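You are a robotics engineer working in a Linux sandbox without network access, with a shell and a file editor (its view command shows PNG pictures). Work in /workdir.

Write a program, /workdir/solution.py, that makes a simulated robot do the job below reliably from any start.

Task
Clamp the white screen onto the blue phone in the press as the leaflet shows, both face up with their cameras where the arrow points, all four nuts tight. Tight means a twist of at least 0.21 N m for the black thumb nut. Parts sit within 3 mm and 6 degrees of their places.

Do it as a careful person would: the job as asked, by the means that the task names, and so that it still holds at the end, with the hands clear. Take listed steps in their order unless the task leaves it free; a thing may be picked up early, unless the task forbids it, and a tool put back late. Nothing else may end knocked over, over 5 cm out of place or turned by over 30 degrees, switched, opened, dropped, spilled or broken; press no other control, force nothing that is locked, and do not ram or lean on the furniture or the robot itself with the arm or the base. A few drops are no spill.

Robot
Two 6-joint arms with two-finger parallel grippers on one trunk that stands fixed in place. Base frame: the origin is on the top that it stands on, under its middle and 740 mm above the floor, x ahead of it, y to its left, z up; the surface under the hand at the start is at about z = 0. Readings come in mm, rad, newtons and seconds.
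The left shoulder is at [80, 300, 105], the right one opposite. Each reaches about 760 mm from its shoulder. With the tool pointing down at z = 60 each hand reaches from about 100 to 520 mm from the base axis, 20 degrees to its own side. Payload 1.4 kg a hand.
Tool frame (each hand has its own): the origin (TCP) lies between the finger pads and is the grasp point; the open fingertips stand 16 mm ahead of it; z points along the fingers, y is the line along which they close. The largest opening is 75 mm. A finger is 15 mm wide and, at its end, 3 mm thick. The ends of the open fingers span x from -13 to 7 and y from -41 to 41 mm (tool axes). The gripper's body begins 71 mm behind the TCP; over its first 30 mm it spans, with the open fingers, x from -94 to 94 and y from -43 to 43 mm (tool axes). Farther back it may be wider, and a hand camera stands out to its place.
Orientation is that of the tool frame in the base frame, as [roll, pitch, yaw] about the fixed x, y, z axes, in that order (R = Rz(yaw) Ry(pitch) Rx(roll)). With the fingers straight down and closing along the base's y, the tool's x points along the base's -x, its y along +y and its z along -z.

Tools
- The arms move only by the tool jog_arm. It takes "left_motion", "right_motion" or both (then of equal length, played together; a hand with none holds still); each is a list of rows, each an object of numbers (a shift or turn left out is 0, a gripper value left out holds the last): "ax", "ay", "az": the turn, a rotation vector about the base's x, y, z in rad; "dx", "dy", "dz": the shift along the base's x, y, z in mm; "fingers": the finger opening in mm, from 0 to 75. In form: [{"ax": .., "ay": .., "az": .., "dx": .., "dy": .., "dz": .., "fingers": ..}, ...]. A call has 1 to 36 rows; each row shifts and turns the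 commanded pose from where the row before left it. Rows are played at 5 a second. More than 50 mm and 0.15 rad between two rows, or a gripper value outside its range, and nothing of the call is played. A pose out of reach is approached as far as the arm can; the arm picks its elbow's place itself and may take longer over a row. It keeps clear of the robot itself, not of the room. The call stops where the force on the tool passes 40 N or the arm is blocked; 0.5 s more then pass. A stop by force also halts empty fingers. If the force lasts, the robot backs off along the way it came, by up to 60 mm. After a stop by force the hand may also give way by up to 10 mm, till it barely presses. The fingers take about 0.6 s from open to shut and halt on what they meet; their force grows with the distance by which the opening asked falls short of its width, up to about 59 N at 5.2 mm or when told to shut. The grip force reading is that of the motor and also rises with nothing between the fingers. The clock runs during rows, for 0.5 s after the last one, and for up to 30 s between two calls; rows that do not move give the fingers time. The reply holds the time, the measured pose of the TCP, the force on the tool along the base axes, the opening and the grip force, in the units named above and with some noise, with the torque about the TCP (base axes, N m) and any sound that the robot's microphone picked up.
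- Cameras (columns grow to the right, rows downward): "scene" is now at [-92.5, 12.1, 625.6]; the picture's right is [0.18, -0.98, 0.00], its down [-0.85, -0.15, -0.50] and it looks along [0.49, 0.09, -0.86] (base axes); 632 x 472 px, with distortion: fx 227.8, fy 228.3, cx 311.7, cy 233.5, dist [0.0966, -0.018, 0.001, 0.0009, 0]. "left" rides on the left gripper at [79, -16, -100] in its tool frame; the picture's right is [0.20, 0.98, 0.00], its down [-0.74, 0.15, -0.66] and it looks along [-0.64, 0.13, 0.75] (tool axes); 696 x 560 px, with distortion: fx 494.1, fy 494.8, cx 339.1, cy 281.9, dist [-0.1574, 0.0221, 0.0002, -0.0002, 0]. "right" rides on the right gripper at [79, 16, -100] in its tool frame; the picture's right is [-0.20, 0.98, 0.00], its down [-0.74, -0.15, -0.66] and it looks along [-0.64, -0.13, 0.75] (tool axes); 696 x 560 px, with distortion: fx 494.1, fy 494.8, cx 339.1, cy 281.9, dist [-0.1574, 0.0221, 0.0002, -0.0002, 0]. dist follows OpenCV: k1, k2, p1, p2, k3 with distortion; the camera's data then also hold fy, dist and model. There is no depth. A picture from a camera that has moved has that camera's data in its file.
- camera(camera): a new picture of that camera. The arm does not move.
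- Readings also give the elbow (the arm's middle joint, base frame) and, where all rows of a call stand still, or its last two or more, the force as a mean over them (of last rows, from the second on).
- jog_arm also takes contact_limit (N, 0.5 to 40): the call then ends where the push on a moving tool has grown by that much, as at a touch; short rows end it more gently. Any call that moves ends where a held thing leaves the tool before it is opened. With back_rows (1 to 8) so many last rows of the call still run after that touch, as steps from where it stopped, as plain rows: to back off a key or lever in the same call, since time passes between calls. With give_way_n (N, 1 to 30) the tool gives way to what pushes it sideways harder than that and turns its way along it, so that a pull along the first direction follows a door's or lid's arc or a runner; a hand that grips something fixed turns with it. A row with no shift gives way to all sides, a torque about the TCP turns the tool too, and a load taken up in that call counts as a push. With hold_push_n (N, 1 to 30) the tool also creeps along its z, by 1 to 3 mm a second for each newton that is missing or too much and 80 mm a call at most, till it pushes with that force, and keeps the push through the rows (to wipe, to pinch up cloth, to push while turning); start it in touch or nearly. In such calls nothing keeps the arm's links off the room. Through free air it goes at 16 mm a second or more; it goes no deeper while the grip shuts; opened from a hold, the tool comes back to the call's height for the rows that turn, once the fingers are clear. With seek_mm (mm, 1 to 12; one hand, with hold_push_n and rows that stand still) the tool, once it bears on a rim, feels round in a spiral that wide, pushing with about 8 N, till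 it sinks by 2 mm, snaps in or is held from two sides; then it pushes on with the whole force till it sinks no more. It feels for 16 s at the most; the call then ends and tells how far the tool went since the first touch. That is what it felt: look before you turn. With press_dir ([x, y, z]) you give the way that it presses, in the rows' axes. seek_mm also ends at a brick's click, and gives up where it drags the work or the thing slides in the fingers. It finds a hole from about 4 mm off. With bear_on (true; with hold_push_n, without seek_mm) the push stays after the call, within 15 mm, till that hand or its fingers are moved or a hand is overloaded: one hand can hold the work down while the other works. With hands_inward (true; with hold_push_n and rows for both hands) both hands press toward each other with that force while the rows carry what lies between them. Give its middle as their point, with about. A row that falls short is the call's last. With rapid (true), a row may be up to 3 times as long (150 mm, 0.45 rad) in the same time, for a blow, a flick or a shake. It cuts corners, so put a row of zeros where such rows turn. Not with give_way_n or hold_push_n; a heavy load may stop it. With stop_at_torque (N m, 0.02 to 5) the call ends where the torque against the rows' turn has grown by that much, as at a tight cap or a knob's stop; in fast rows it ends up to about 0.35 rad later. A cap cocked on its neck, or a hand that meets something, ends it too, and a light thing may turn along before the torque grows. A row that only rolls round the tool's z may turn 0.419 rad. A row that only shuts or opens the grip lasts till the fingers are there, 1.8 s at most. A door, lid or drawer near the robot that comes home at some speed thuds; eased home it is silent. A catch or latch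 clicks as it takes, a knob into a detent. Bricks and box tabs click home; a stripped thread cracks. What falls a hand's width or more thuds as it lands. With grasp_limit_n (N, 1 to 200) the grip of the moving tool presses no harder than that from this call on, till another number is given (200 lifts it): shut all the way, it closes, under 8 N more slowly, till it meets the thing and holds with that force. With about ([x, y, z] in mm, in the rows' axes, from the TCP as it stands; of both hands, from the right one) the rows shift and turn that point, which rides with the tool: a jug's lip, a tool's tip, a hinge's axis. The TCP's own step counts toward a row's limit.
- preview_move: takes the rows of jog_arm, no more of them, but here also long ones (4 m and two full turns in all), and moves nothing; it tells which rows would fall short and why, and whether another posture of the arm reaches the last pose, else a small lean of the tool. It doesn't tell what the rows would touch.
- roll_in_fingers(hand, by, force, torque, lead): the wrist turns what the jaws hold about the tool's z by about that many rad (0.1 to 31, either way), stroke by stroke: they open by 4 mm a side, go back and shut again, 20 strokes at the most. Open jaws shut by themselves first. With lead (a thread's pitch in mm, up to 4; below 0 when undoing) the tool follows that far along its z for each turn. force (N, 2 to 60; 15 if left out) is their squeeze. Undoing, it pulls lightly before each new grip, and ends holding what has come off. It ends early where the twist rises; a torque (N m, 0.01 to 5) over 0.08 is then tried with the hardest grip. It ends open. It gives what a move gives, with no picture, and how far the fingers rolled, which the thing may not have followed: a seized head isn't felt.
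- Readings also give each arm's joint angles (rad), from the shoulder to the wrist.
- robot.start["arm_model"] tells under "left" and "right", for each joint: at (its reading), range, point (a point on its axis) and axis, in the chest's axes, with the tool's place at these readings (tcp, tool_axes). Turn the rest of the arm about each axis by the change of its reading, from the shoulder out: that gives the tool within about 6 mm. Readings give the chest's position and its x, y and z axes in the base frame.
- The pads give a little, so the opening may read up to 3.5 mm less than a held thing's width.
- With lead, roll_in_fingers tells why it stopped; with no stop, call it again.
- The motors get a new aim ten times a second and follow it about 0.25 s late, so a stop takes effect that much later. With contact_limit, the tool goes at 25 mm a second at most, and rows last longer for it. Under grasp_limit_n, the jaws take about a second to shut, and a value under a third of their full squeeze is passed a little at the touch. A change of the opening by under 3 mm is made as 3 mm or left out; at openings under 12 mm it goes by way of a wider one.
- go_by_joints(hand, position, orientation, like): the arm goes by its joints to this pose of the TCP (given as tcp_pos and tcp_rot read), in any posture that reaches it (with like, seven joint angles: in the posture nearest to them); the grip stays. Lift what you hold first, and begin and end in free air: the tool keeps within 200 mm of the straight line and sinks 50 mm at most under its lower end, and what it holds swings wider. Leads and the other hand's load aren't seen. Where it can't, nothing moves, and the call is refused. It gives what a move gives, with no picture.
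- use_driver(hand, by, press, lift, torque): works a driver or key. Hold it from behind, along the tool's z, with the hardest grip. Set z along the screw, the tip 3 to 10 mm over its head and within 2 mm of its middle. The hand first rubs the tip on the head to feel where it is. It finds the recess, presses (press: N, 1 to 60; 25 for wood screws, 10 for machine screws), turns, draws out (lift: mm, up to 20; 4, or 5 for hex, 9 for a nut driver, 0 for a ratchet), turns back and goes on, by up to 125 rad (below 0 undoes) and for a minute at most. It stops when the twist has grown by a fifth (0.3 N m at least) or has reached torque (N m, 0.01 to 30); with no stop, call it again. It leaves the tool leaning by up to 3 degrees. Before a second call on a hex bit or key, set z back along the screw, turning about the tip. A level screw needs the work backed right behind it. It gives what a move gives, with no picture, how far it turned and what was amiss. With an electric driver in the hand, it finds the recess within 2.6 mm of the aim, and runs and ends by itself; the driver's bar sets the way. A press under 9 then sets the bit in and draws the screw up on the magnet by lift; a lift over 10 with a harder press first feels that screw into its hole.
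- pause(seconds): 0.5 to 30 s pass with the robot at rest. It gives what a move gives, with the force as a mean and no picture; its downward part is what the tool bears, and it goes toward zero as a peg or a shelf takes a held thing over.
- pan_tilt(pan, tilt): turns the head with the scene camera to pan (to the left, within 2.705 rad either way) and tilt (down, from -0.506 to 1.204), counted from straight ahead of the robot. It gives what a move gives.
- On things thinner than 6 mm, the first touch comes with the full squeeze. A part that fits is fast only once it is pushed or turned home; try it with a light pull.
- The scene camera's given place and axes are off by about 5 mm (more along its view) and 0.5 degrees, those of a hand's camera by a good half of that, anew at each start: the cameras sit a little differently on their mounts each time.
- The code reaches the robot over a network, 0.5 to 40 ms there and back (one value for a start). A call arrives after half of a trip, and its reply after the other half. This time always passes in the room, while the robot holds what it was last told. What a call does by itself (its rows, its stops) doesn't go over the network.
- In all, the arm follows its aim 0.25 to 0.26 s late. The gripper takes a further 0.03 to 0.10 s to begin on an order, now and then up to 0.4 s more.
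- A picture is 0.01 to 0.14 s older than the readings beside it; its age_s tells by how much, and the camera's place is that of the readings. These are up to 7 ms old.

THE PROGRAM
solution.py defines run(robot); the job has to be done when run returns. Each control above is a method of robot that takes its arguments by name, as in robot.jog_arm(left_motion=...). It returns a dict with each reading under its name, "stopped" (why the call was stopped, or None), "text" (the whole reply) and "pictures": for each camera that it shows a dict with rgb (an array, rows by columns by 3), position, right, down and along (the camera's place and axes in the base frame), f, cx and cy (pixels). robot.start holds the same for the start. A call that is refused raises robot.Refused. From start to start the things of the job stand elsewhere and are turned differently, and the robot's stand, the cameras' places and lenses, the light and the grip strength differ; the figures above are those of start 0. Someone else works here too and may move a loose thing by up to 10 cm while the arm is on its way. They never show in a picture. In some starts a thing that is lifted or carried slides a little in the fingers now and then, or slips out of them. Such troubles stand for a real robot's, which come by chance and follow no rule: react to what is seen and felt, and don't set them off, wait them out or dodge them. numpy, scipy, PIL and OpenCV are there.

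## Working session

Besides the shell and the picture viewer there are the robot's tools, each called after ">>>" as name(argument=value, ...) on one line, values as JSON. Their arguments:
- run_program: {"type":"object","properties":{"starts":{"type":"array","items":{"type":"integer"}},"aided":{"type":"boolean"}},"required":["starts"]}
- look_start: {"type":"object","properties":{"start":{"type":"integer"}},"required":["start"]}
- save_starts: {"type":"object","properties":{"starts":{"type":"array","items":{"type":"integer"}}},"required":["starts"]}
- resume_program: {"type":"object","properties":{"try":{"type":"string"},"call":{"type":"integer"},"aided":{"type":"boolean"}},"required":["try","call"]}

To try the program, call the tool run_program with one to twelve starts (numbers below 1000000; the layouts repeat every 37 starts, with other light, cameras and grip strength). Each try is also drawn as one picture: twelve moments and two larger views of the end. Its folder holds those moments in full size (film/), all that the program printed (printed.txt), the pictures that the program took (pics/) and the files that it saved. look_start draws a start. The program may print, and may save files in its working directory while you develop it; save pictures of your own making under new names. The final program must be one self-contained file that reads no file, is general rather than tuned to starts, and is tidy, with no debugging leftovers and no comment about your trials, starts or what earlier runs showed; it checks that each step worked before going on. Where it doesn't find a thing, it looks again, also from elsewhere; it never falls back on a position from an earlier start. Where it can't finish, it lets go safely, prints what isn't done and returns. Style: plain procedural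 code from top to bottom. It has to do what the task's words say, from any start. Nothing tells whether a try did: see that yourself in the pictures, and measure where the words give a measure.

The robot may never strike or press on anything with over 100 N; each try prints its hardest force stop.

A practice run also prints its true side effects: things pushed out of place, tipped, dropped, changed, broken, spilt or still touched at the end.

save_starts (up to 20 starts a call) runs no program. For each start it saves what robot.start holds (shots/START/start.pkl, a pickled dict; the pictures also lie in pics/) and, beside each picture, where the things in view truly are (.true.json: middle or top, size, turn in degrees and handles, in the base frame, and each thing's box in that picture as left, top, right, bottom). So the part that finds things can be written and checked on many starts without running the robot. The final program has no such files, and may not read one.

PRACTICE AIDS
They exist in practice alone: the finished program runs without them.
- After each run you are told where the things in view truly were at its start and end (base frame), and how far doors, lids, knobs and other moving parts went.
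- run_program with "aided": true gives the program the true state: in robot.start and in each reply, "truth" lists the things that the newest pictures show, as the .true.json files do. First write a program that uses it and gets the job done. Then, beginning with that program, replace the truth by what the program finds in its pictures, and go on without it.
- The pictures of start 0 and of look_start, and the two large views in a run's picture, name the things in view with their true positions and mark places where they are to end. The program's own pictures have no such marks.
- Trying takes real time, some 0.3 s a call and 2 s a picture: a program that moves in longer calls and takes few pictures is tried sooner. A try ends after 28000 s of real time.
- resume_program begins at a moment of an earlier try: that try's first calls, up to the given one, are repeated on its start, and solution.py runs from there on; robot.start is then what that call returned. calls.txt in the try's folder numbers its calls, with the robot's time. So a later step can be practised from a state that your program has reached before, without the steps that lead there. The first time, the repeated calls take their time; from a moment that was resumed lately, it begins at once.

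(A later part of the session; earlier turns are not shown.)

```bash
cd /workdir; cat src/45_room.py src/50_motion.py src/55_see.py
```

```text
# ---------------------------------------------------------------- keeping clear
# The arm is a cloud of balls (x, y, z, radius); an obstacle is a box with a margin.

WALLS = (610.0, 410.0)
PARKED = np.array([-0.1, -0.25, 1.9, 0.9, np.pi / 2, 0])
JOINT_REACH = np.array([450, 450, 350, 260, 190, 110])


def gripper_balls(hand, gap):
    s = 1 if hand == "left" else -1
    rows = [np.linspace((-44, 0, -100, 32), (-44, 0, -170, 33), 4), np.linspace((-10, 0, -116, 8), (70, -14 * s, -110, 9), 5),
            [(87, -18 * s, -109, 24), (-80, 0, -95, 20)]]
    rows += [np.linspace((x, -42, -76, 15), (x, 42, -76, 15), 4) for x in (-20, -45, -70)]
    for side in (1, -1):
        for z, back, thick, count in ((14, -8, 3.2, 3), (7, -14, 4.4, 3), (-2, -22, 6, 3), (-12, -31, 8, 3),
                                      (-25, -43, 13.5, 3), (-42, -58, 21, 3), (-60, -95, 28, 4)):
            r, y = thick * 0.62, side * (gap + thick) / 2
            rows.append(np.linspace((6 - thick / 2, y, z, r), (back + thick / 2, y, z, r), count))
    return np.vstack(rows)


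def arm_balls(hand, q, tool_balls):
    """For joint angles (n, 6): the balls of the whole arm, with those that ride on the tool last."""
    T, points = arm_at(S["arm"][hand], q)
    foot = foot_error(hand, S["state"])
    across = np.cross(UP, unit(points[:, 0] - S["arm"][hand]["shoulder"][0]))
    T, (shoulder, elbow, bend, wrist) = foot @ T, np.moveaxis(apply(foot, points), 1, 0)
    pivot = np.cross(unit(wrist - bend), across)
    fore = elbow + 60 * np.cross(unit(bend - elbow), across)
    parts = [(shoulder + (elbow - shoulder) * t, 48) for t in (0.3, 0.5, 0.75, 1)]
    parts += [(fore + (bend - fore) * t, 42) for t in (0, 0.25, 0.5, 0.75, 1)]
    parts += [(wrist + pivot * 72, 38), (wrist + pivot * 45, 38), ((wrist + bend) / 2 + pivot * 35, 34)]
    links = np.stack([np.c_[p, np.full(len(p), r)] for p, r in parts], 1)
    riding = tool_balls[:, :3] @ np.swapaxes(T[:, :3, :3], 1, 2) + T[:, None, :3, 3]
    return np.concatenate([links, np.dstack([riding, np.tile(tool_balls[:, 3], (len(T), 1))])], 1)


def box(T, low, high, margin=0.0):
    low, high = np.array(low, float), np.array(high, float)
    return inv(T @ pose((low + high) / 2)), (high - low) / 2, margin


def part_boxes(part):
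    kind, T = KINDS[part["kind"]], part["T"]
    if part["kind"] == "stop":
        return [box(T, (-7, -7, 0), (8, 8, 14)), box(T, (-21, -7, 0), (0, 3, 14)), box(T, (-7, -21, 0), (3, 0, 14))]
    if part["kind"] in ROUND:
        core = 0.4 * kind["high"][0]
        return [box(T, (-core, -core, 0), (core, core, kind["high"][2] - core), 1.2 * core)]
    knob = [box(T, (-14, -14, 0), (14, 14, 34))] if part["kind"] == "plate" else []
    return [box(T, kind["low"], kind["high"])] + knob


def fixed_boxes():
    """The walls, the next bench, the leaflet, the mast and the arms' feet."""
    P, base = press_pose(), np.eye(4)
    boxes = [box(P, (WALLS[0], -2000, -100), (2000, 2000, 1500), 14), box(P, (-2000, WALLS[1], -100), (2000, 2000, 1500), 14),
             box(P, (-2000, -2000, -100), (-WALLS[0] - 40, 2000, 150), 14),
             box(S["leaflet"] @ LEAFLET_FACE, (-210, 0, -170), (210, 298, 0), 12),
             box(base, (-70, -25, 0), (25, 25, 800), 22), box(base, (-35, -35, 0), (35, 35, 5), 20)]
    for hand in HANDS:
        foot = pose(S["arm"][hand]["shoulder"][0] * (1, 1, 0))
        boxes += [box(foot, (-36, -100, 0), (36, 100, 12), 2), box(foot, (-15, -15, 0), (15, 15, 120), 45)]
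    return boxes


def obstacles(hand, leaving=(), passing=False):
    """All that a hand must keep clear of; in passing, the press counts as a block as high as its posts.

    A hand leaves its parking place only when the other one is parked.
    """
    P = press_pose()
    boxes = fixed_boxes() + [box(P, (-143, -12, 0), (143, 12, 9)), box(P, (-120, -60, 0), (120, 60, SLAB_TOP))]
    boxes += [box(P, (*(post - 1), 0), (*(post + 1), POST_TOP - 3), 3) for post in POSTS]
    if passing:
        boxes += [box(P, (-104, -41, 0), (104, 41, POST_TOP)), box(P, (-2000, -2000, -100), (2000, 2000, 20))]
    for part in S["parts"]:
        if part is not S["held"] and not any(part is other for other in leaving):
            boxes += part_boxes(part)
    other = other_hand(hand)
    q = PARKED if S["parked"][hand] else joints_now(other)
    balls = arm_balls(other, q[None], gripper_balls(other, 75))[0]
    return boxes + [box(pose(b[:3]), (0, 0, 0), (0, 0, 0), b[3] + 25) for b in balls[(balls[:, 3] > 14)]]


def clearance(hand, q, tool_balls, boxes, most=25.0):
    """For joint angles (n, 6): the least distance of the arm from the boxes and of its hand from its own upper arm."""
    balls = arm_balls(hand, q, tool_balls)
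    upper, riding = balls[:, :3, None], balls[:, None, 12:]
    own = np.linalg.norm(upper[..., :3] - riding[..., :3], axis=-1) - upper[..., 3] - riding[..., 3]
    least = np.minimum(own.min((1, 2)), most)
    balls = balls[:, 2:]
    low, high = (balls[..., :3] - balls[..., 3:]).min(0), (balls[..., :3] + balls[..., 3:]).max(0)
    middle, extent = (low + high) / 2, (high - low) / 2
    for into, half, margin in boxes:
        near = (np.abs(apply(into, middle)) - extent @ np.abs(into[:3, :3].T) - half).max(1) < most + margin
        if near.any():
            d = np.abs(apply(into, balls[:, near, :3])) - half
            distance = np.linalg.norm(np.maximum(d, 0), axis=-1) + np.minimum(d.max(-1), 0) - balls[:, near, 3]
            least = np.minimum(least, distance.min(1) - margin)
    return least


def load_balls():
    """The held part as balls in the tool's frame."""
    if S["held"] is None:
        return np.zeros((0, 4))
    kind = KINDS[S["held"]["kind"]]
    xs, ys = [np.linspace(a + 3, b - 3, 2 + int((b - a) / 35)) for a, b in zip(kind["low"][:2], kind["high"][:2])]
    points = apply(inv(S["grip"]), [(x, y, 4) for x in xs for y in ys])
    return np.c_[points, np.full(len(points), 4.0)]


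def between(a, b):
    return np.linspace(a, b, 2 + int(np.abs((b - a) * JOINT_REACH).max() / 12))


def route(hand, goal, gap):
    """Joint angles along a free way from where the arm is to the goal, or None."""
    start, balls = joints_now(hand), np.vstack([gripper_balls(hand, gap), load_balls()])
    boxes = obstacles(hand, passing=True)
    ends = clearance(hand, np.array([start, goal]), balls, boxes)
    draw = np.random.default_rng(0)
    ways = [[]]
    for count, scatter in ((1, 0.15), (1, 0.35), (2, 0.35), (2, 0.6)):
        along = np.sort(draw.uniform(0, 1, (150, count, 1)), 1)
        noise = draw.normal((0, -0.8, 0, 0, 0, 0), (0.4, 0.8, 0.8, 0.8, 0.3, 0.6), (150, count, 6))
        via = start + (goal - start) * along + scatter * noise
        via = via[(leeway(hand, via) > 0.05).all(1)]
        if len(via):
            via = via[(clearance(hand, via.reshape(-1, 6), balls, boxes).reshape(-1, count) > 14).all(1)]
            length = np.linalg.norm(np.diff(via, axis=1, prepend=start[None, None] + 0 * via[:, :1],
                                            append=goal[None, None] + 0 * via[:, :1]) * JOINT_REACH, axis=2).sum(1)
            ways += list(via[np.argsort(length)[:25]])
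        for way in ways:
            corners = [start, *way, goal]
            path = np.vstack([between(a, b)[1:] for a, b in zip(corners, corners[1:])])
            from_ends = [np.linalg.norm((path - end) * JOINT_REACH, axis=1) for end in (start, goal)]
            needed = np.minimum(np.minimum(ends[0] - 1 + from_ends[0] / 15, ends[1] - 1 + from_ends[1] / 15), 9)
            if (clearance(hand, path, balls, boxes) >= needed).all():
                return path
        ways = []
    return None

# ---------------------------------------------------------------- moving


def other_hand(hand):
    return HANDS[hand == "left"]


def reading_of(hand):
    reply = S["reply"]
    return pose(reply[hand + "_tcp_pos"], Rotation.from_euler("xyz", reply[hand + "_tcp_rot"]).as_matrix())


def tool_of(hand):
    return corrected(hand, reading_of(hand))


def joints_now(hand):
    return joints_of(hand, tool_of(hand))


def gap_of(hand):
    return S["reply"][hand + "_finger_gap"]


def way_between(A, B):
    """The shift and the turn, about the base's axes, that take A to B."""
    return np.r_[B[:3, 3] - A[:3, 3], turn_of(B[:3, :3] @ A[:3, :3].T)]


def moved_by(T, way):
    return pose(T[:3, 3] + way[:3], turn(way[3:]) @ T[:3, :3])


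def move(hand, poses, fingers=None, step=45.0, rest=1, wait=0, **options):
    """Takes the tool through the poses; gives why it stopped, or None. S["aim"] follows the commanded pose."""
    steps, aim, swing = [np.zeros(6)] * wait, S["aim"][hand], 0.42 if options.get("rapid") else 0.145
    for T in poses:
        way = way_between(aim, as_read(hand, T))
        count = int(max(np.linalg.norm(way[:3]) / step, np.linalg.norm(way[3:]) / swing)) + 1
        steps += [way / count] * count
        aim = moved_by(aim, way)
    steps += [np.zeros(6)] * rest
    grip = {} if fingers is None else {"fingers": float(fingers)}
    rows = [dict(zip(("dx", "dy", "dz", "ax", "ay", "az"), map(float, way)), **grip) for way in steps]
    for first in range(0, len(rows), 36):
        reply = S["reply"] = S["robot"].jog_arm(**{hand + "_motion": rows[first:first + 36]}, **options)
        if reply["stopped"] or "out of reach" in reply["text"]:
            S["aim"][hand] = reading_of(hand)
            return reply["stopped"] or "out of reach"
    S["aim"][hand] = aim
    return None


def allow_for_lag(hand):
    """In free air, takes up what the tool lacks of its aim, so that the next move makes up for it."""
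    way = way_between(S["aim"][hand], reading_of(hand))
    usual = np.r_[1.5, 1.5, 1.5, 0.008, 0.008, 0.008]
    S["aim"][hand] = moved_by(S["aim"][hand], way - 0.65 * np.clip(way, -usual, usual))


def settle(hand, T, within, tries=6, fingers=None):
    """Brings the tool to T in free air, again and again until it is that near; tells whether nothing stopped it."""
    for _ in range(tries):
        if move(hand, [T], fingers):
            return False
        allow_for_lag(hand)
        miss = way_between(tool_of(hand), T)
        if np.linalg.norm(miss * (1, 1, 0.5, 50, 50, 70)) < within:
            break
    return True


def set_fingers(hand, gap, squeeze=None, rest=3):
    limit = {} if squeeze is None else {"grasp_limit_n": squeeze}
    return move(hand, [], gap, rest=rest, **limit)


def travel(hand, T, fingers=None):
    """Takes the tool to T round all obstacles, with the other arm parked; tells whether it got there."""
    if not park(other_hand(hand)):
        return False
    S["parked"][hand] = False
    path = route(hand, joints_of(hand, T), gap_of(hand) if fingers is None else max(fingers, gap_of(hand)))
    return path is not None and follow(hand, path, fingers)


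def follow(hand, path, fingers=None):
    poses, kept = tool_for(hand, path), [tool_of(hand)]
    for T, after in zip(poses, poses[1:]):
        way = way_between(kept[-1], after)
        if np.linalg.norm(way[:3]) > 42 or np.linalg.norm(way[3:]) > 0.135:
            kept.append(T)
    stopped = move(hand, kept[1:] + [poses[-1]], fingers)
    allow_for_lag(hand)
    return not stopped


def park(hand):
    """Folds the arm up on its own side."""
    if not S["parked"][hand]:
        path = route(hand, PARKED, gap_of(hand))
        S["parked"][hand] = path is not None and follow(hand, path)
    return S["parked"][hand]

# ---------------------------------------------------------------- looking


def view_of(picture):
    axes = np.array([picture["right"], picture["down"], picture["along"]]).T
    return dict(img=cv2.GaussianBlur(picture["rgb"].astype(np.float32), (0, 0), 0.7), f=picture["f"], fy=picture["fy"],
                cx=picture["cx"], cy=picture["cy"], dist=np.array(picture["dist"], float),
                cam=pose(picture["position"], Rotation.from_matrix(axes).as_matrix()),
                free=np.ones(picture["rgb"].shape[:2], np.uint8))


def snap(camera):
    return view_of(S["robot"].camera(camera=camera)["pictures"][camera])


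def with_grey_table(view, camera):
    if camera not in S["table"]:
        S["table"][camera] = table_colour(view)
    view["img"] *= (150 / S["table"][camera]).astype(np.float32)
    return view


def paint_out(view, mask, points):
    """Clears the convex hull of these points in a mask."""
    X = apply(inv(view["cam"]), points)
    X = np.linspace(X[:, None], X[None], 7).reshape(-1, 3)
    X = X[X[:, 2] > 0.55 * np.linalg.norm(X[:, :2], axis=1)]
    if len(X) > 2:
        cv2.fillConvexPoly(mask, cv2.convexHull(np.round(project(view, X)).astype(np.int32)), 0)


def corners_of(T, low, high):
    return apply(T, [(x, y, z) for x in (low[0], high[0]) for y in (low[1], high[1]) for z in (low[2], high[2])])


def paint_out_balls(view, balls):
    X = apply(inv(view["cam"]), balls[:, :3])
    for centre, radius in zip(X, balls[:, 3]):
        if centre[2] > radius:
            ring = circle(radius * 1.15 + 3, n=12) @ unit([np.cross(centre, (0, 1, 0)), np.cross(centre, np.cross(centre, (0, 1, 0)))])
            cv2.fillConvexPoly(view["free"], cv2.convexHull(np.round(project(view, centre + ring)).astype(np.int32)), 0)


def paint_out_arms(view, own=None):
    for hand in HANDS:
        balls = arm_balls(hand, joints_now(hand)[None], gripper_balls(hand, gap_of(hand)))[0]
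        foot = S["arm"][hand]["shoulder"][0]
        paint_out_balls(view, np.vstack([balls[:2] if hand == own else balls, [(*foot[:2], z, 46) for z in (30, 70, 110, 150)]]))
        paint_out(view, view["free"], corners_of(pose(foot * (1, 1, 0)), (-42, -106, 0), (42, 106, 12)))
    paint_out_balls(view, np.array([(0, 0, 5, 50)] + [(0, 0, z, 24) for z in range(30, 450, 20)]))


def look(hand):
    view = snap(hand)
    view.update(hand=hand, reading=reading_of(hand), cam=tool_of(hand) @ S["mount"][hand])
    view["free"] = free_of_gripper(view, S["mount"][hand], gap_of(hand))
    paint_out_arms(view, hand)
    return with_grey_table(view, hand)


def measure_mount(hand):
    """Finds how the camera sits on the gripper from the outlines of the fingers."""
    nominal = nominal_mount(hand)
    G = carried(inv(pose(nominal[:3, 3])))
    info, T = G.T @ spread(2.5, 2.5, 3.5, 0.25, 0.25, 0.25) @ G, np.eye(4)
    for k, gap in enumerate((75, 50, 25)):
        set_fingers(hand, gap)
        view, model, mean = snap(hand), finger_model(gap_of(hand)), T
        view["cam"], view["free"][440:] = nominal, 0
        if k == 0:
            T = fit(view, model, slid_to_edges(view, model, T, 28)[1], info, (12, 8, 6, 4), mean=mean)["T"]
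        found = fit(view, model, T, info, (3, 2, 2), mean=mean)
        T, info = found["T"], info + found["info"]
    S["mount"][hand] = inv(T) @ nominal
    free = free_of_gripper(view, S["mount"][hand], 75)
    S["lens"][hand] = dict(view, free=cv2.erode(free, np.ones((51, 51), np.uint8), borderValue=0))


def in_the_way(leaving=None):
    """The models and poses of all that may hide a part."""
    return [(PRESS, press_pose())] + [(KINDS[p["kind"]]["model"], p["T"]) for p in S["parts"] if p is not leaving]


def table_mask(view):
    """The pixels in which a loose part may show."""
    mask = view["free"].copy()
    paint_out(view, mask, corners_of(S["leaflet"] @ LEAFLET_FACE, (-216, -4, -1), (216, 310, 6)))
    for part in S["parts"]:
        kind = KINDS[part["kind"]]
        if part["placed"] or part is S["held"]:
            paint_out(view, mask, corners_of(part["T"], kind["low"] - 2, kind["high"] + 2))
    return mask


def on_bench(X):
    x, y = np.abs(apply(inv(press_pose()), np.c_[np.atleast_2d(X)[:, :2], np.zeros(len(np.atleast_2d(X)))]).T[:2])
    return (x < WALLS[0] - 10) & (y < WALLS[1] - 10)


def footprint(view, kind, T):
    """The pixels that a part covers."""
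    mask = np.ones_like(view["free"])
    model = KINDS[kind]["model"]
    if kind == "stop":
        for low, high in (((-7, -7, 0), (8, 8, 14)), ((-21, -6, 0), (0, 3, 13)), ((-6, -21, 0), (3, 0, 13))):
            paint_out(view, mask, corners_of(T, low, high))
    else:
        cv2.fillConvexPoly(mask, cv2.convexHull(np.round(pixels_of(view, apply(T, model["X"]))).astype(np.int32)), 0)
    return 1 - mask


# Per kind: the height and the areas of its patch of colour, and the patch's place along the part's x.
PATCHES = {"plate": (5, 5000, 30000, 0), "pad": (8, 2500, 12000, 0), "screen": (11, 1500, 8500, -2),
           "phone": (14, 1200, 4000, -15), "nut": (7, 350, 4000, 0), "stop": (7, 300, 4000, 0), "spring": (7, 120, 1500, 0)}


def guesses_for(kind, blob):
    """Poses that a part may have where this patch of colour is, and how far it may be off them."""
    x, y = blob["at"]
    if kind in ("phone", "screen"):
        height, _, _, offset = PATCHES[kind]
        rolls = [pose((0, 0, 0), turn([np.radians(a), 0, 0])) for a in (0, -12, 12, -21, 21)]
        return ([flat(x, y, height, blob["yaw"] + a) @ roll @ pose((-offset, 0, -KINDS[kind]["high"][2]))
                 for a in (0, np.pi) for roll in rolls], spread(20, 20, 10, 15, 6, 15))
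    if kind == "stop":
        return ([flat(x, y, 0, a) @ flat(3.5, 3.5) for a in np.arange(24) * np.pi / 12], spread(15, 15, 2.5, 0.7, 0.7, 15))
    if kind in ROUND:
        return [flat(x, y)], spread(15, 15, 2.5, 0.7, 0.7, 0.5)
    return [flat(x, y, 0, blob["yaw"] + np.radians(a)) for a in (0, -8, 8, -20, 20)], spread(40, 40, 4, 1.5, 1.5, 15)


def fit_blob(view, kind, blob, mask):
    guesses, prior = guesses_for(kind, blob)
    scale = view["f"] / np.linalg.norm(np.r_[blob["at"], 0] - view["cam"][:3, 3])
    small = KINDS[kind]["count"] > 1
    shift = int(np.clip(scale * (max(blob["size"][0] / 2 - 12, 4) if small else 30), 6, 70))
    reaches = (6, 4, 3, 2, 2) if small else (14, 9, 6, 4, 3, 2, 2)
    found = best_fit(view, KINDS[kind]["model"], guesses, prior, shift, reaches, [(PRESS, press_pose())], keep=3 if small else 5)
    if found["match"] < (0.76 if kind in ("stop", "nut", "phone") else 0.7):
        return None
    i = visible_edges(view, KINDS[kind]["model"], found["T"])[0]
    whole = dict(view, free=np.ones((3000, 3000), np.uint8), cx=view["cx"] + 1000, cy=view["cy"] + 1000)
    shown = len(i) / len(visible_edges(whole, KINDS[kind]["model"], found["T"])[0])
    covered = footprint(view, kind, found["T"])
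    filled = mask[(covered > 0) & (view["free"] > 0)].mean() if kind not in ("phone", "screen") else 1
    if shown < (0.8 if small else 0.55) or filled < (0.7 if small else 0.6):
        return None
    return dict(found, kind=kind, covered=covered, distance=view["f"] / scale)


def spot_parts(view):
    """The loose parts that a hand's picture shows."""
    allowed, spotted = table_mask(view), []
    masks = {colour: coloured(view, colour) for colour in ("dark", "red", "yellow", "green")}
    for group in (["plate"], ["phone", "screen"], ["pad"], ["nut", "stop"], ["nut", "stop"], ["spring"], ["spring"]):
        if all(sum(p["kind"] == kind and p["placed"] for p in S["parts"]) == KINDS[kind]["count"] for kind in group):
            continue
        mask = masks[KINDS[group[0]]["colour"]]
        height, least, most = PATCHES[group[0]][0], min(PATCHES[k][1] for k in group), max(PATCHES[k][2] for k in group)
        patches = cv2.morphologyEx(mask * allowed, cv2.MORPH_OPEN, np.ones((3, 3), np.uint8))
        for blob in blobs(view, patches, height, least, most):
            sight = np.r_[blob["at"], 0] - view["cam"][:3, 3]
            if not on_bench(blob["at"]) or np.linalg.norm(sight) > 600 or not mask_at(allowed | ~patches, blob["pixel"]):
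                continue
            fits = [fit_blob(view, kind, blob, mask) for kind in group if PATCHES[kind][1] < blob["area"] < PATCHES[kind][2]]
            best = max(filter(None, fits), key=lambda f: f["match"], default=None)
            if best and allowed[best["covered"] > 0].mean() > 0.4:
                spotted.append(best)
                allowed = allowed * (1 - cv2.dilate(best["covered"], np.ones((7, 7), np.uint8)))
                if best["kind"] == "plate":
                    paint_out(view, allowed, corners_of(best["T"], (-17, -17, 0), (17, 17, 36)))
    return spotted
```

```bash
cd /workdir; cat src/58_survey.py src/60_plan.py
```

```text
# ---------------------------------------------------------------- searching the bench


def vantage_points(hand):
    """Joint angles from which the hand's camera looks down on the bench."""
    foot = S["arm"][hand]["shoulder"][0] * (1, 1, 0)
    poses = [pose(foot + (r * np.cos(a), r * np.sin(a), z), aimed(a + b, lean, a + b))
             for a in np.arange(-1.8, 1.81, 0.2) for r in (170, 230, 290, 350, 410) for z in (135, 190)
             for b in (-1.4, -0.7, 0, 0.7, 1.4) for lean in (-0.4, -0.1, 0.2)]
    q = joints_of(hand, np.array(poses))
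    q = q[leeway(hand, q) > 0.12]
    return q[clearance(hand, q, gripper_balls(hand, 75), fixed_boxes()) > 22]


def sight(hand, cameras, X):
    """How well the hand's camera sees the points from each of these poses (0 to 1)."""
    way = X - cameras[:, None, :3, 3]
    local, distance = way @ cameras[:, :3, :3], np.linalg.norm(way, axis=-1)
    inside = mask_at(S["lens"][hand]["free"], project(S["lens"][hand], local)) & (local[..., 2] > 0.6 * distance)
    return inside * np.clip((600 - distance) / 250, 0, 1) * np.clip((-way[..., 2] / distance - 0.35) / 0.35, 0, 1)


def outlooks(hand, X):
    """The hand's vantage points, and how well each shows the points."""
    q = S["vantage"][hand]
    cameras = np.array_split(tool_for(hand, q) @ S["mount"][hand], 20)
    return q, np.vstack([sight(hand, some, X).astype(np.float32) for some in cameras])


def go_to_best(hand, q, worth):
    """Takes the hand to the vantage point that is worth most and can be reached; gives its index, or None."""
    for k in np.argsort(-worth)[:40]:
        if worth[k] > 0 and clearance(hand, q[k:k + 1], gripper_balls(hand, 75), obstacles(hand, passing=True))[0] > 12:
            if travel(hand, tool_for(hand, q[k]), 75):
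                return k
    return None


def calibrate(hand):
    """Looks at the press from several sides, to learn the arm's errors."""
    q, seen = outlooks(hand, apply(press_pose(), at_height(np.vstack([POSTS, PINS / 2, [(0, 0)]]), SLAB_TOP)))
    worth, good = seen.mean(1), 0
    for _ in range(8):
        k = go_to_best(hand, q, worth)
        if k is None:
            break
        good += learn_from_press(look(hand)) is not None
        if good == 3:
            return True
        worth = worth * (1 - 0.9 * np.exp(-((q - q[k]) ** 2).sum(1) / 1.5))
    return good > 1


def loose(kind):
    return [part for part in S["parts"] if part["kind"] == kind and not part["placed"]]


def lacking(kinds):
    return [kind for kind in kinds if sum(part["kind"] == kind for part in S["parts"]) < KINDS[kind]["count"]]


def is_gone(view, part):
    """Whether a picture plainly shows the bare bench where the part was."""
    kind = KINDS[part["kind"]]
    X = apply(part["T"], at_height(np.vstack([circle(r, n=8) for r in (5.5, 7)]), kind["high"][2]))
    X = np.vstack([X, apply(part["T"], [(x, 0, kind["high"][2]) for x in np.linspace(kind["low"][0], 0, 8)[2:-2]])])
    uv, eye = pixels_of(view, X), view["cam"][:3, 3]
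    if not mask_at(view["free"], uv).all() or not 0 < apply(inv(view["cam"]), X)[0, 2] < 450:
        return False
    if any(hidden_by(model["bodies"], apply(inv(T), X), apply(inv(T), eye)).any() for model, T in in_the_way(part)):
        return False
    return not mask_at(cv2.dilate(coloured(view, kind["colour"]), np.ones((15, 15), np.uint8)), uv).any()


def note_parts(view):
    """Brings the list of loose parts up to date with a picture."""
    spotted = spot_parts(view)
    S["parts"] = [part for part in S["parts"] if part["placed"] or part is S["held"] or not is_gone(view, part)]
    for found in spotted:
        new = dict(kind=found["kind"], T=found["T"], placed=False, worth=found["match"] - found["distance"] / 1500)
        single = KINDS[found["kind"]]["count"] == 1
        same = [part for part in S["parts"] if (single and part["kind"] == new["kind"])
                or (not part["placed"] and np.linalg.norm(middle_of(part) - middle_of(new)) < 18)]
        if not same:
            S["parts"].append(new)
        elif not same[0]["placed"] and same[0] is not S["held"] and new["worth"] > same[0]["worth"]:
            same[0].update(new)


def middle_of(part):
    kind = KINDS[part["kind"]]
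    return apply(part["T"], (kind["low"] + kind["high"]) / 2)


def search(kinds, around=None, views=30):
    """Looks over the bench, first around a point, until all parts of these kinds are known."""
    X = at_height(np.stack(np.meshgrid(np.arange(-60, 800, 30), np.arange(-900, 901, 30)), -1).reshape(-1, 2), 5)
    X = X[on_bench(X) & (np.abs(apply(inv(S["leaflet"]), X)[:, :2] - (0, 100)) > (200, 190)).any(1)]
    centre, radius = (press_pose()[:3, 3], 350) if around is None else (around, 110)
    weight = 1 / (1 + (np.linalg.norm(X - centre, axis=1) / radius) ** 4)
    options = {hand: outlooks(hand, X) for hand in HANDS}
    for _ in range(views):
        if not lacking(kinds):
            break
        worth = {hand: options[hand][1] @ weight * (0.6 if S["parked"][hand] else 1) for hand in HANDS}
        hand = max(HANDS, key=lambda h: worth[h].max())
        q, seen = options[hand]
        k = go_to_best(hand, q, worth[hand])
        if k is None:
            seen[np.argsort(-worth[hand])[:40]] = 0
            continue
        view = look(hand)
        learn_from_press(view, in_the_way()[1:])
        note_parts(view)
        hidden = hidden_by(PRESS["bodies"], apply(inv(press_pose()), X), apply(inv(press_pose()), view["cam"][:3, 3]))
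        weight = weight * (1 - np.where(hidden, 0.4, 0.9) * seen[k])
        seen[((q - q[k]) ** 2).sum(1) < 0.2] = 0
    return not lacking(kinds)


def find_fixtures():
    """Finds the press and the leaflet with the head's camera, turning the head if it must."""
    view = view_of(S["reply"]["pictures"]["scene"])
    for pan, tilt in ((0, 1.0), (0.4, 0.9), (-0.4, 0.9), (0, 0.75), (None, None)):
        press = find_press(with_grey_table(view, "scene"))
        if press["match"] > 0.4:
            leaflet = find_leaflet(view, press["T"])
            if leaflet["match"] > 0.3:
                begin_filter(press["T"])
                S["leaflet"] = flat(*leaflet["T"][:2, 3], 0, yaw_of(leaflet["T"]))
                return True
        if pan is not None:
            S["reply"] = S["robot"].pan_tilt(pan=pan, tilt=tilt)
            view = snap("scene")
    return False


def get_ready():
    """Finds the press, measures the hands and finds the parts; tells whether the work can begin."""
    S.update(arm={hand: arm_of(S["reply"], hand) for hand in HANDS}, parts=[], held=None, parked=dict.fromkeys(HANDS, False),
             mount={}, table={}, lens={}, vantage={})
    S["home"] = {hand: reading_of(hand) for hand in HANDS}
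    S["aim"] = dict(S["home"])
    if not find_fixtures():
        return False
    for hand in HANDS:
        measure_mount(hand)
        S["vantage"][hand] = vantage_points(hand)
    for hand in HANDS:
        park(hand)
    if not all(calibrate(hand) for hand in HANDS):
        return False
    search(KINDS)
    S["stands"] = [flat(*part["T"][:2, 3], 0, yaw_of(press_pose())) for part in loose("phone") + loose("screen")]
    return True

# ---------------------------------------------------------------- choosing grips
# A grip is the tool's pose in the part's frame. Goals are poses of a part in the base frame.

NEVER = 1e6
PAD_POINT = np.array([-1.5, 0, 11])
LEANS = (0, 0.13, 0.26, 0.39, 0.52, 0.62, 0.7, 0.77, -0.13, -0.26, -0.39, -0.5)
TIP_HEIGHT = {"phone": 2.0, "screen": -3.0, "plate": 15.0}


def slots_of(kind):
    """The places of the parts of a kind, in the press's frame."""
    if kind == "stop":
        return [flat(*pin, SLAB_TOP, -k * np.pi / 2) for k, pin in enumerate(PINS)]
    if kind in ROUND:
        return [flat(*post, 40 if kind == "spring" else 59) for post in POSTS]
    return [flat(0, 0, {"phone": SLAB_TOP, "screen": 22, "pad": 24, "plate": 34}[kind])]


def alike(kind, goal):
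    """All poses that are as good as this one."""
    count = 24 if kind in ROUND else 2 if kind in ("pad", "plate") else 1
    return np.array([goal @ flat(0, 0, 0, a) for a in np.arange(count) * 2 * np.pi / count])


def tips_of(gap):
    return np.array([(x, side * (gap / 2 + y), 16.1) for side in (1, -1) for x in (-6.6, 5.8) for y in (0, 2.8)])


def tool_on(part, seat):
    """The tool's pose on a part for a seat: the point between the pads, and the tool's yaw, lean and roll."""
    kind, T = part["kind"], part["T"]
    x, y, yaw, lean, roll = seat
    R = turn([0, 0, yaw_of(T)]) @ turn([roll, 0, 0]) @ aimed(yaw, lean, yaw)
    tool = pose(apply(T, (x, y, KINDS[kind]["high"][2] / 2)) - R @ PAD_POINT, R)
    tips = tips_of(KINDS[kind]["width"])
    on_part = apply(inv(T) @ tool, tips)[:, 2].reshape(2, 4).min(1).max()
    tool = tool @ pose((0, 0, (on_part - TIP_HEIGHT.get(kind, 2.5)) / np.cos(lean))) if kind in ("phone", "screen") else \
        lifted(tool, TIP_HEIGHT.get(kind, 2.5) - on_part)
    floor = T[2, 3] - height_of(part) + (0 if kind == "screen" else 2.5)
    return lifted(tool, max(0, floor - apply(tool, tips)[:, 2].min()))


def height_of(part):
    """How high the part's origin is above what its lowest corner rests on."""
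    kind = KINDS[part["kind"]]
    lowest = corners_of(part["T"], kind["low"] + (1, 1, 0), kind["high"] - (1, 1, 0))[:, 2].min()
    return part["T"][2, 3] - (lowest if lowest < 5.5 else lowest - 11)


def seats_for(part):
    """The ways to take a part, and what speaks against each."""
    kind, slope = part["kind"], np.arcsin(part["T"][2, 1])
    rolls, leans = [0.0], LEANS + ((0.85,) if kind == "plate" else ())
    if kind == "stop":
        spots = [(-2, -6.5, 0), (-2, -6.5, np.pi), (-6.5, -2, np.pi / 2), (-6.5, -2, -np.pi / 2)]
    elif kind in ROUND or kind == "plate":
        spots = [(0, 0, a) for a in np.arange(24) * np.pi / 12]
    else:
        spots = [(x, 0, a) for x in (0, -14, 14) for a in (0, np.pi)]
    if kind in ("phone", "screen") and abs(slope) > 0.07:
        rolls = [slope, 0.7 * slope] if kind == "phone" else [0.07 * np.sign(slope)]
    seats = np.array([(*spot, lean, roll) for spot in spots for lean in leans for roll in rolls])
    off_middle = np.abs(seats[:, 0]) / 20 * (kind != "stop")
    return seats, 3 * np.abs(seats[:, 3]) + 4 * seats[:, 3] ** 4 + off_middle + 10 * np.abs(seats[:, 4] - rolls[0])


def backed(tools, height):
    """Tool poses drawn up by a height, and a little back where they lean."""
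    tools, way = tools.copy(), UP - tools[..., :3, 2]
    tools[..., :3, 3] += height * way / way[..., 2:]
    return tools


def cost_of(hand, stages, gap, boxes):
    """What speaks against taking the tool through the stages; each stage holds a pose for every choice."""
    q = joints_of(hand, np.array(stages))
    room = leeway(hand, q).min(0)
    cost, good = np.full(len(room), NEVER), np.flatnonzero(room > 0.05)
    if len(good):
        clear = clearance(hand, q[:, good].reshape(-1, 6), gripper_balls(hand, gap), boxes, 8).reshape(len(stages), -1).min(0)
        cost[good] = np.where(clear > 0.5, 6 * np.maximum(0.35 - room[good], 0) + (8 - clear) ** 2 / 14, NEVER)
    return cost


def hover_height(kind, goal):
    return max(POST_TOP + 12 - goal[2, 3], 14) if goal[2, 3] > 5 else 35


def set_down_as(part, goal, grip):
    """The part's pose at a goal; one that sits aslant in the fingers comes down on its lower edge."""
    slant = np.arcsin(grip[2, 1]) * np.sign(grip[1, 1])
    if part["kind"] != "screen" or abs(slant) < 0.09:
        return goal
    edge = pose((0, 29 * np.sign(slant), 0))
    return goal @ edge @ pose((0, 0, 0), turn([-(slant - 0.07 * np.sign(slant)), 0, 0])) @ inv(edge)


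def best_goal(hand, part, grip, goal, boxes):
    """For a part held by this grip: the cost of the best of the alike goals, and that goal."""
    goals = alike(part["kind"], goal)
    tools = np.array([set_down_as(part, T, grip) for T in goals]) @ grip
    high = hover_height(part["kind"], goal)
    cost = cost_of(hand, [lifted(tools, h) for h in (1.5, high / 3, high)], KINDS[part["kind"]]["width"] + 6, boxes)
    return cost.min(), goals[np.argmin(cost)]


def pick_options(hand, part):
    """The seats with which a hand can take a part: cost, seat and opening, the best first."""
    seats, dislike = seats_for(part)
    tools, boxes = np.array([tool_on(part, seat) for seat in seats]), obstacles(hand, [part])
    gaps = np.minimum(KINDS[part["kind"]]["width"] + np.array([16, 10, 6]), 75)
    stages = [backed(tools, h) for h in (0, 14, 40)]
    costs = np.array([cost_of(hand, stages, gap, boxes) + extra for gap, extra in zip(gaps, (0, 0.8, 2.5))])
    cost = costs.min(0) + dislike
    for failed_hand, failed in part.get("failed", []):
        cost += 3 * (failed_hand == hand) * np.exp(-np.linalg.norm((tools - failed)[:, :3, :3], axis=(1, 2)) * 3
                                                  - np.linalg.norm((tools - failed)[:, :3, 3], axis=1) / 15)
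    return [(cost[k], seats[k], gaps[np.argmin(costs[:, k])]) for k in np.argsort(cost) if cost[k] < NEVER]


def direct_plan(part, goal, options=None):
    """The best way to take a part to a goal in one grip."""
    best = dict(cost=NEVER)
    for hand in HANDS:
        boxes, tried = obstacles(hand, [part]), set()
        for cost, seat, gap in options[hand] if options else pick_options(hand, part):
            cost += 0.3 * S["parked"][hand]
            if cost < best["cost"] and not (part["kind"] in ROUND and seat[3] in tried):
                tried.add(seat[3])
                cost += best_goal(hand, part, inv(part["T"]) @ tool_on(part, seat), goal, boxes)[0]
                if cost < best["cost"]:
                    best = dict(cost=cost, hand=hand, seat=seat, gap=gap, goal=goal, part=part)
    return best


def free_spots(part):
    """Poses in which a part may lie on the bench with room all round, the handiest first."""
    kind, draw = KINDS[part["kind"]], np.random.default_rng(0)
    spots = np.array([flat(x, y, 0, a) for x, y, a in draw.uniform((110, -480, -np.pi), (520, 480, np.pi), (3000, 3))])
    outline = [(x, y, 4) for x in np.linspace(kind["low"][0], kind["high"][0], 2 + int(kind["high"][0] / 12))
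               for y in np.linspace(kind["low"][1], kind["high"][1], 2 + int(kind["high"][1] / 12))]
    X = np.array(outline) @ np.swapaxes(spots[:, :3, :3], 1, 2) + spots[:, None, :3, 3]
    room = np.full(len(spots), 40.0)
    for into, half, margin in obstacles(HANDS[0], [part]) + [box(T, (-100, -75, -20), (100, 75, 20)) for T in S["stands"]]:
        room = np.minimum(room, np.linalg.norm(np.maximum(np.abs(apply(into, X)) - half, 0), axis=-1).min(1) - margin)
    far = np.linalg.norm(spots[:, :3, 3] - (press_pose()[:3, 3] + part["T"][:3, 3]) / 2, axis=1)
    return spots[room > 12][np.argsort((far - 6 * room)[room > 12])]


def relay_plan(part, goal):
    """The best way to lay a part down where it can be taken better."""
    best, found = dict(cost=NEVER), 0
    options = {hand: pick_options(hand, part) for hand in HANDS}
    for spot in free_spots(part)[:250]:
        first = direct_plan(part, spot, options)
        if first["cost"] < min(best["cost"], NEVER):
            kept, part["T"] = part["T"], spot
            first["cost"] += direct_plan(part, goal)["cost"]
            part["T"] = kept
            found += first["cost"] < NEVER
            best = min(best, first, key=lambda plan: plan["cost"])
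        if found == 8:
            break
    return best


def plan_for(kind):
    """Which loose part of a kind goes next, to which slot, and how."""
    parts = loose(kind)
    taken = [part["slot"] for part in S["parts"] if part["kind"] == kind and part["placed"]]
    slots = [k for k in range(KINDS[kind]["count"]) if k not in taken]
    goals = [press_pose() @ slots_of(kind)[k] for k in slots]
    plans = []
    for part in parts:
        options = {hand: pick_options(hand, part) for hand in HANDS}
        plans.append([direct_plan(part, goal, options) for goal in goals])
    costs = np.array([[min(plan["cost"], 20) for plan in row] for row in plans])
    pairs = sorted(zip(*linear_sum_assignment(costs)), key=lambda pair: costs[pair])
    for i, j in pairs:
        plan = plans[i][j]
        if plan["cost"] > 9 and (kind != "screen" or plan["cost"] >= NEVER):
            relay = relay_plan(parts[i], goals[j])
            if relay["cost"] < min(plan["cost"] - 2, NEVER - 3):
                return dict(relay, slot=None)
        if plan["cost"] < NEVER:
            return dict(plan, slot=slots[j])
    return None
```

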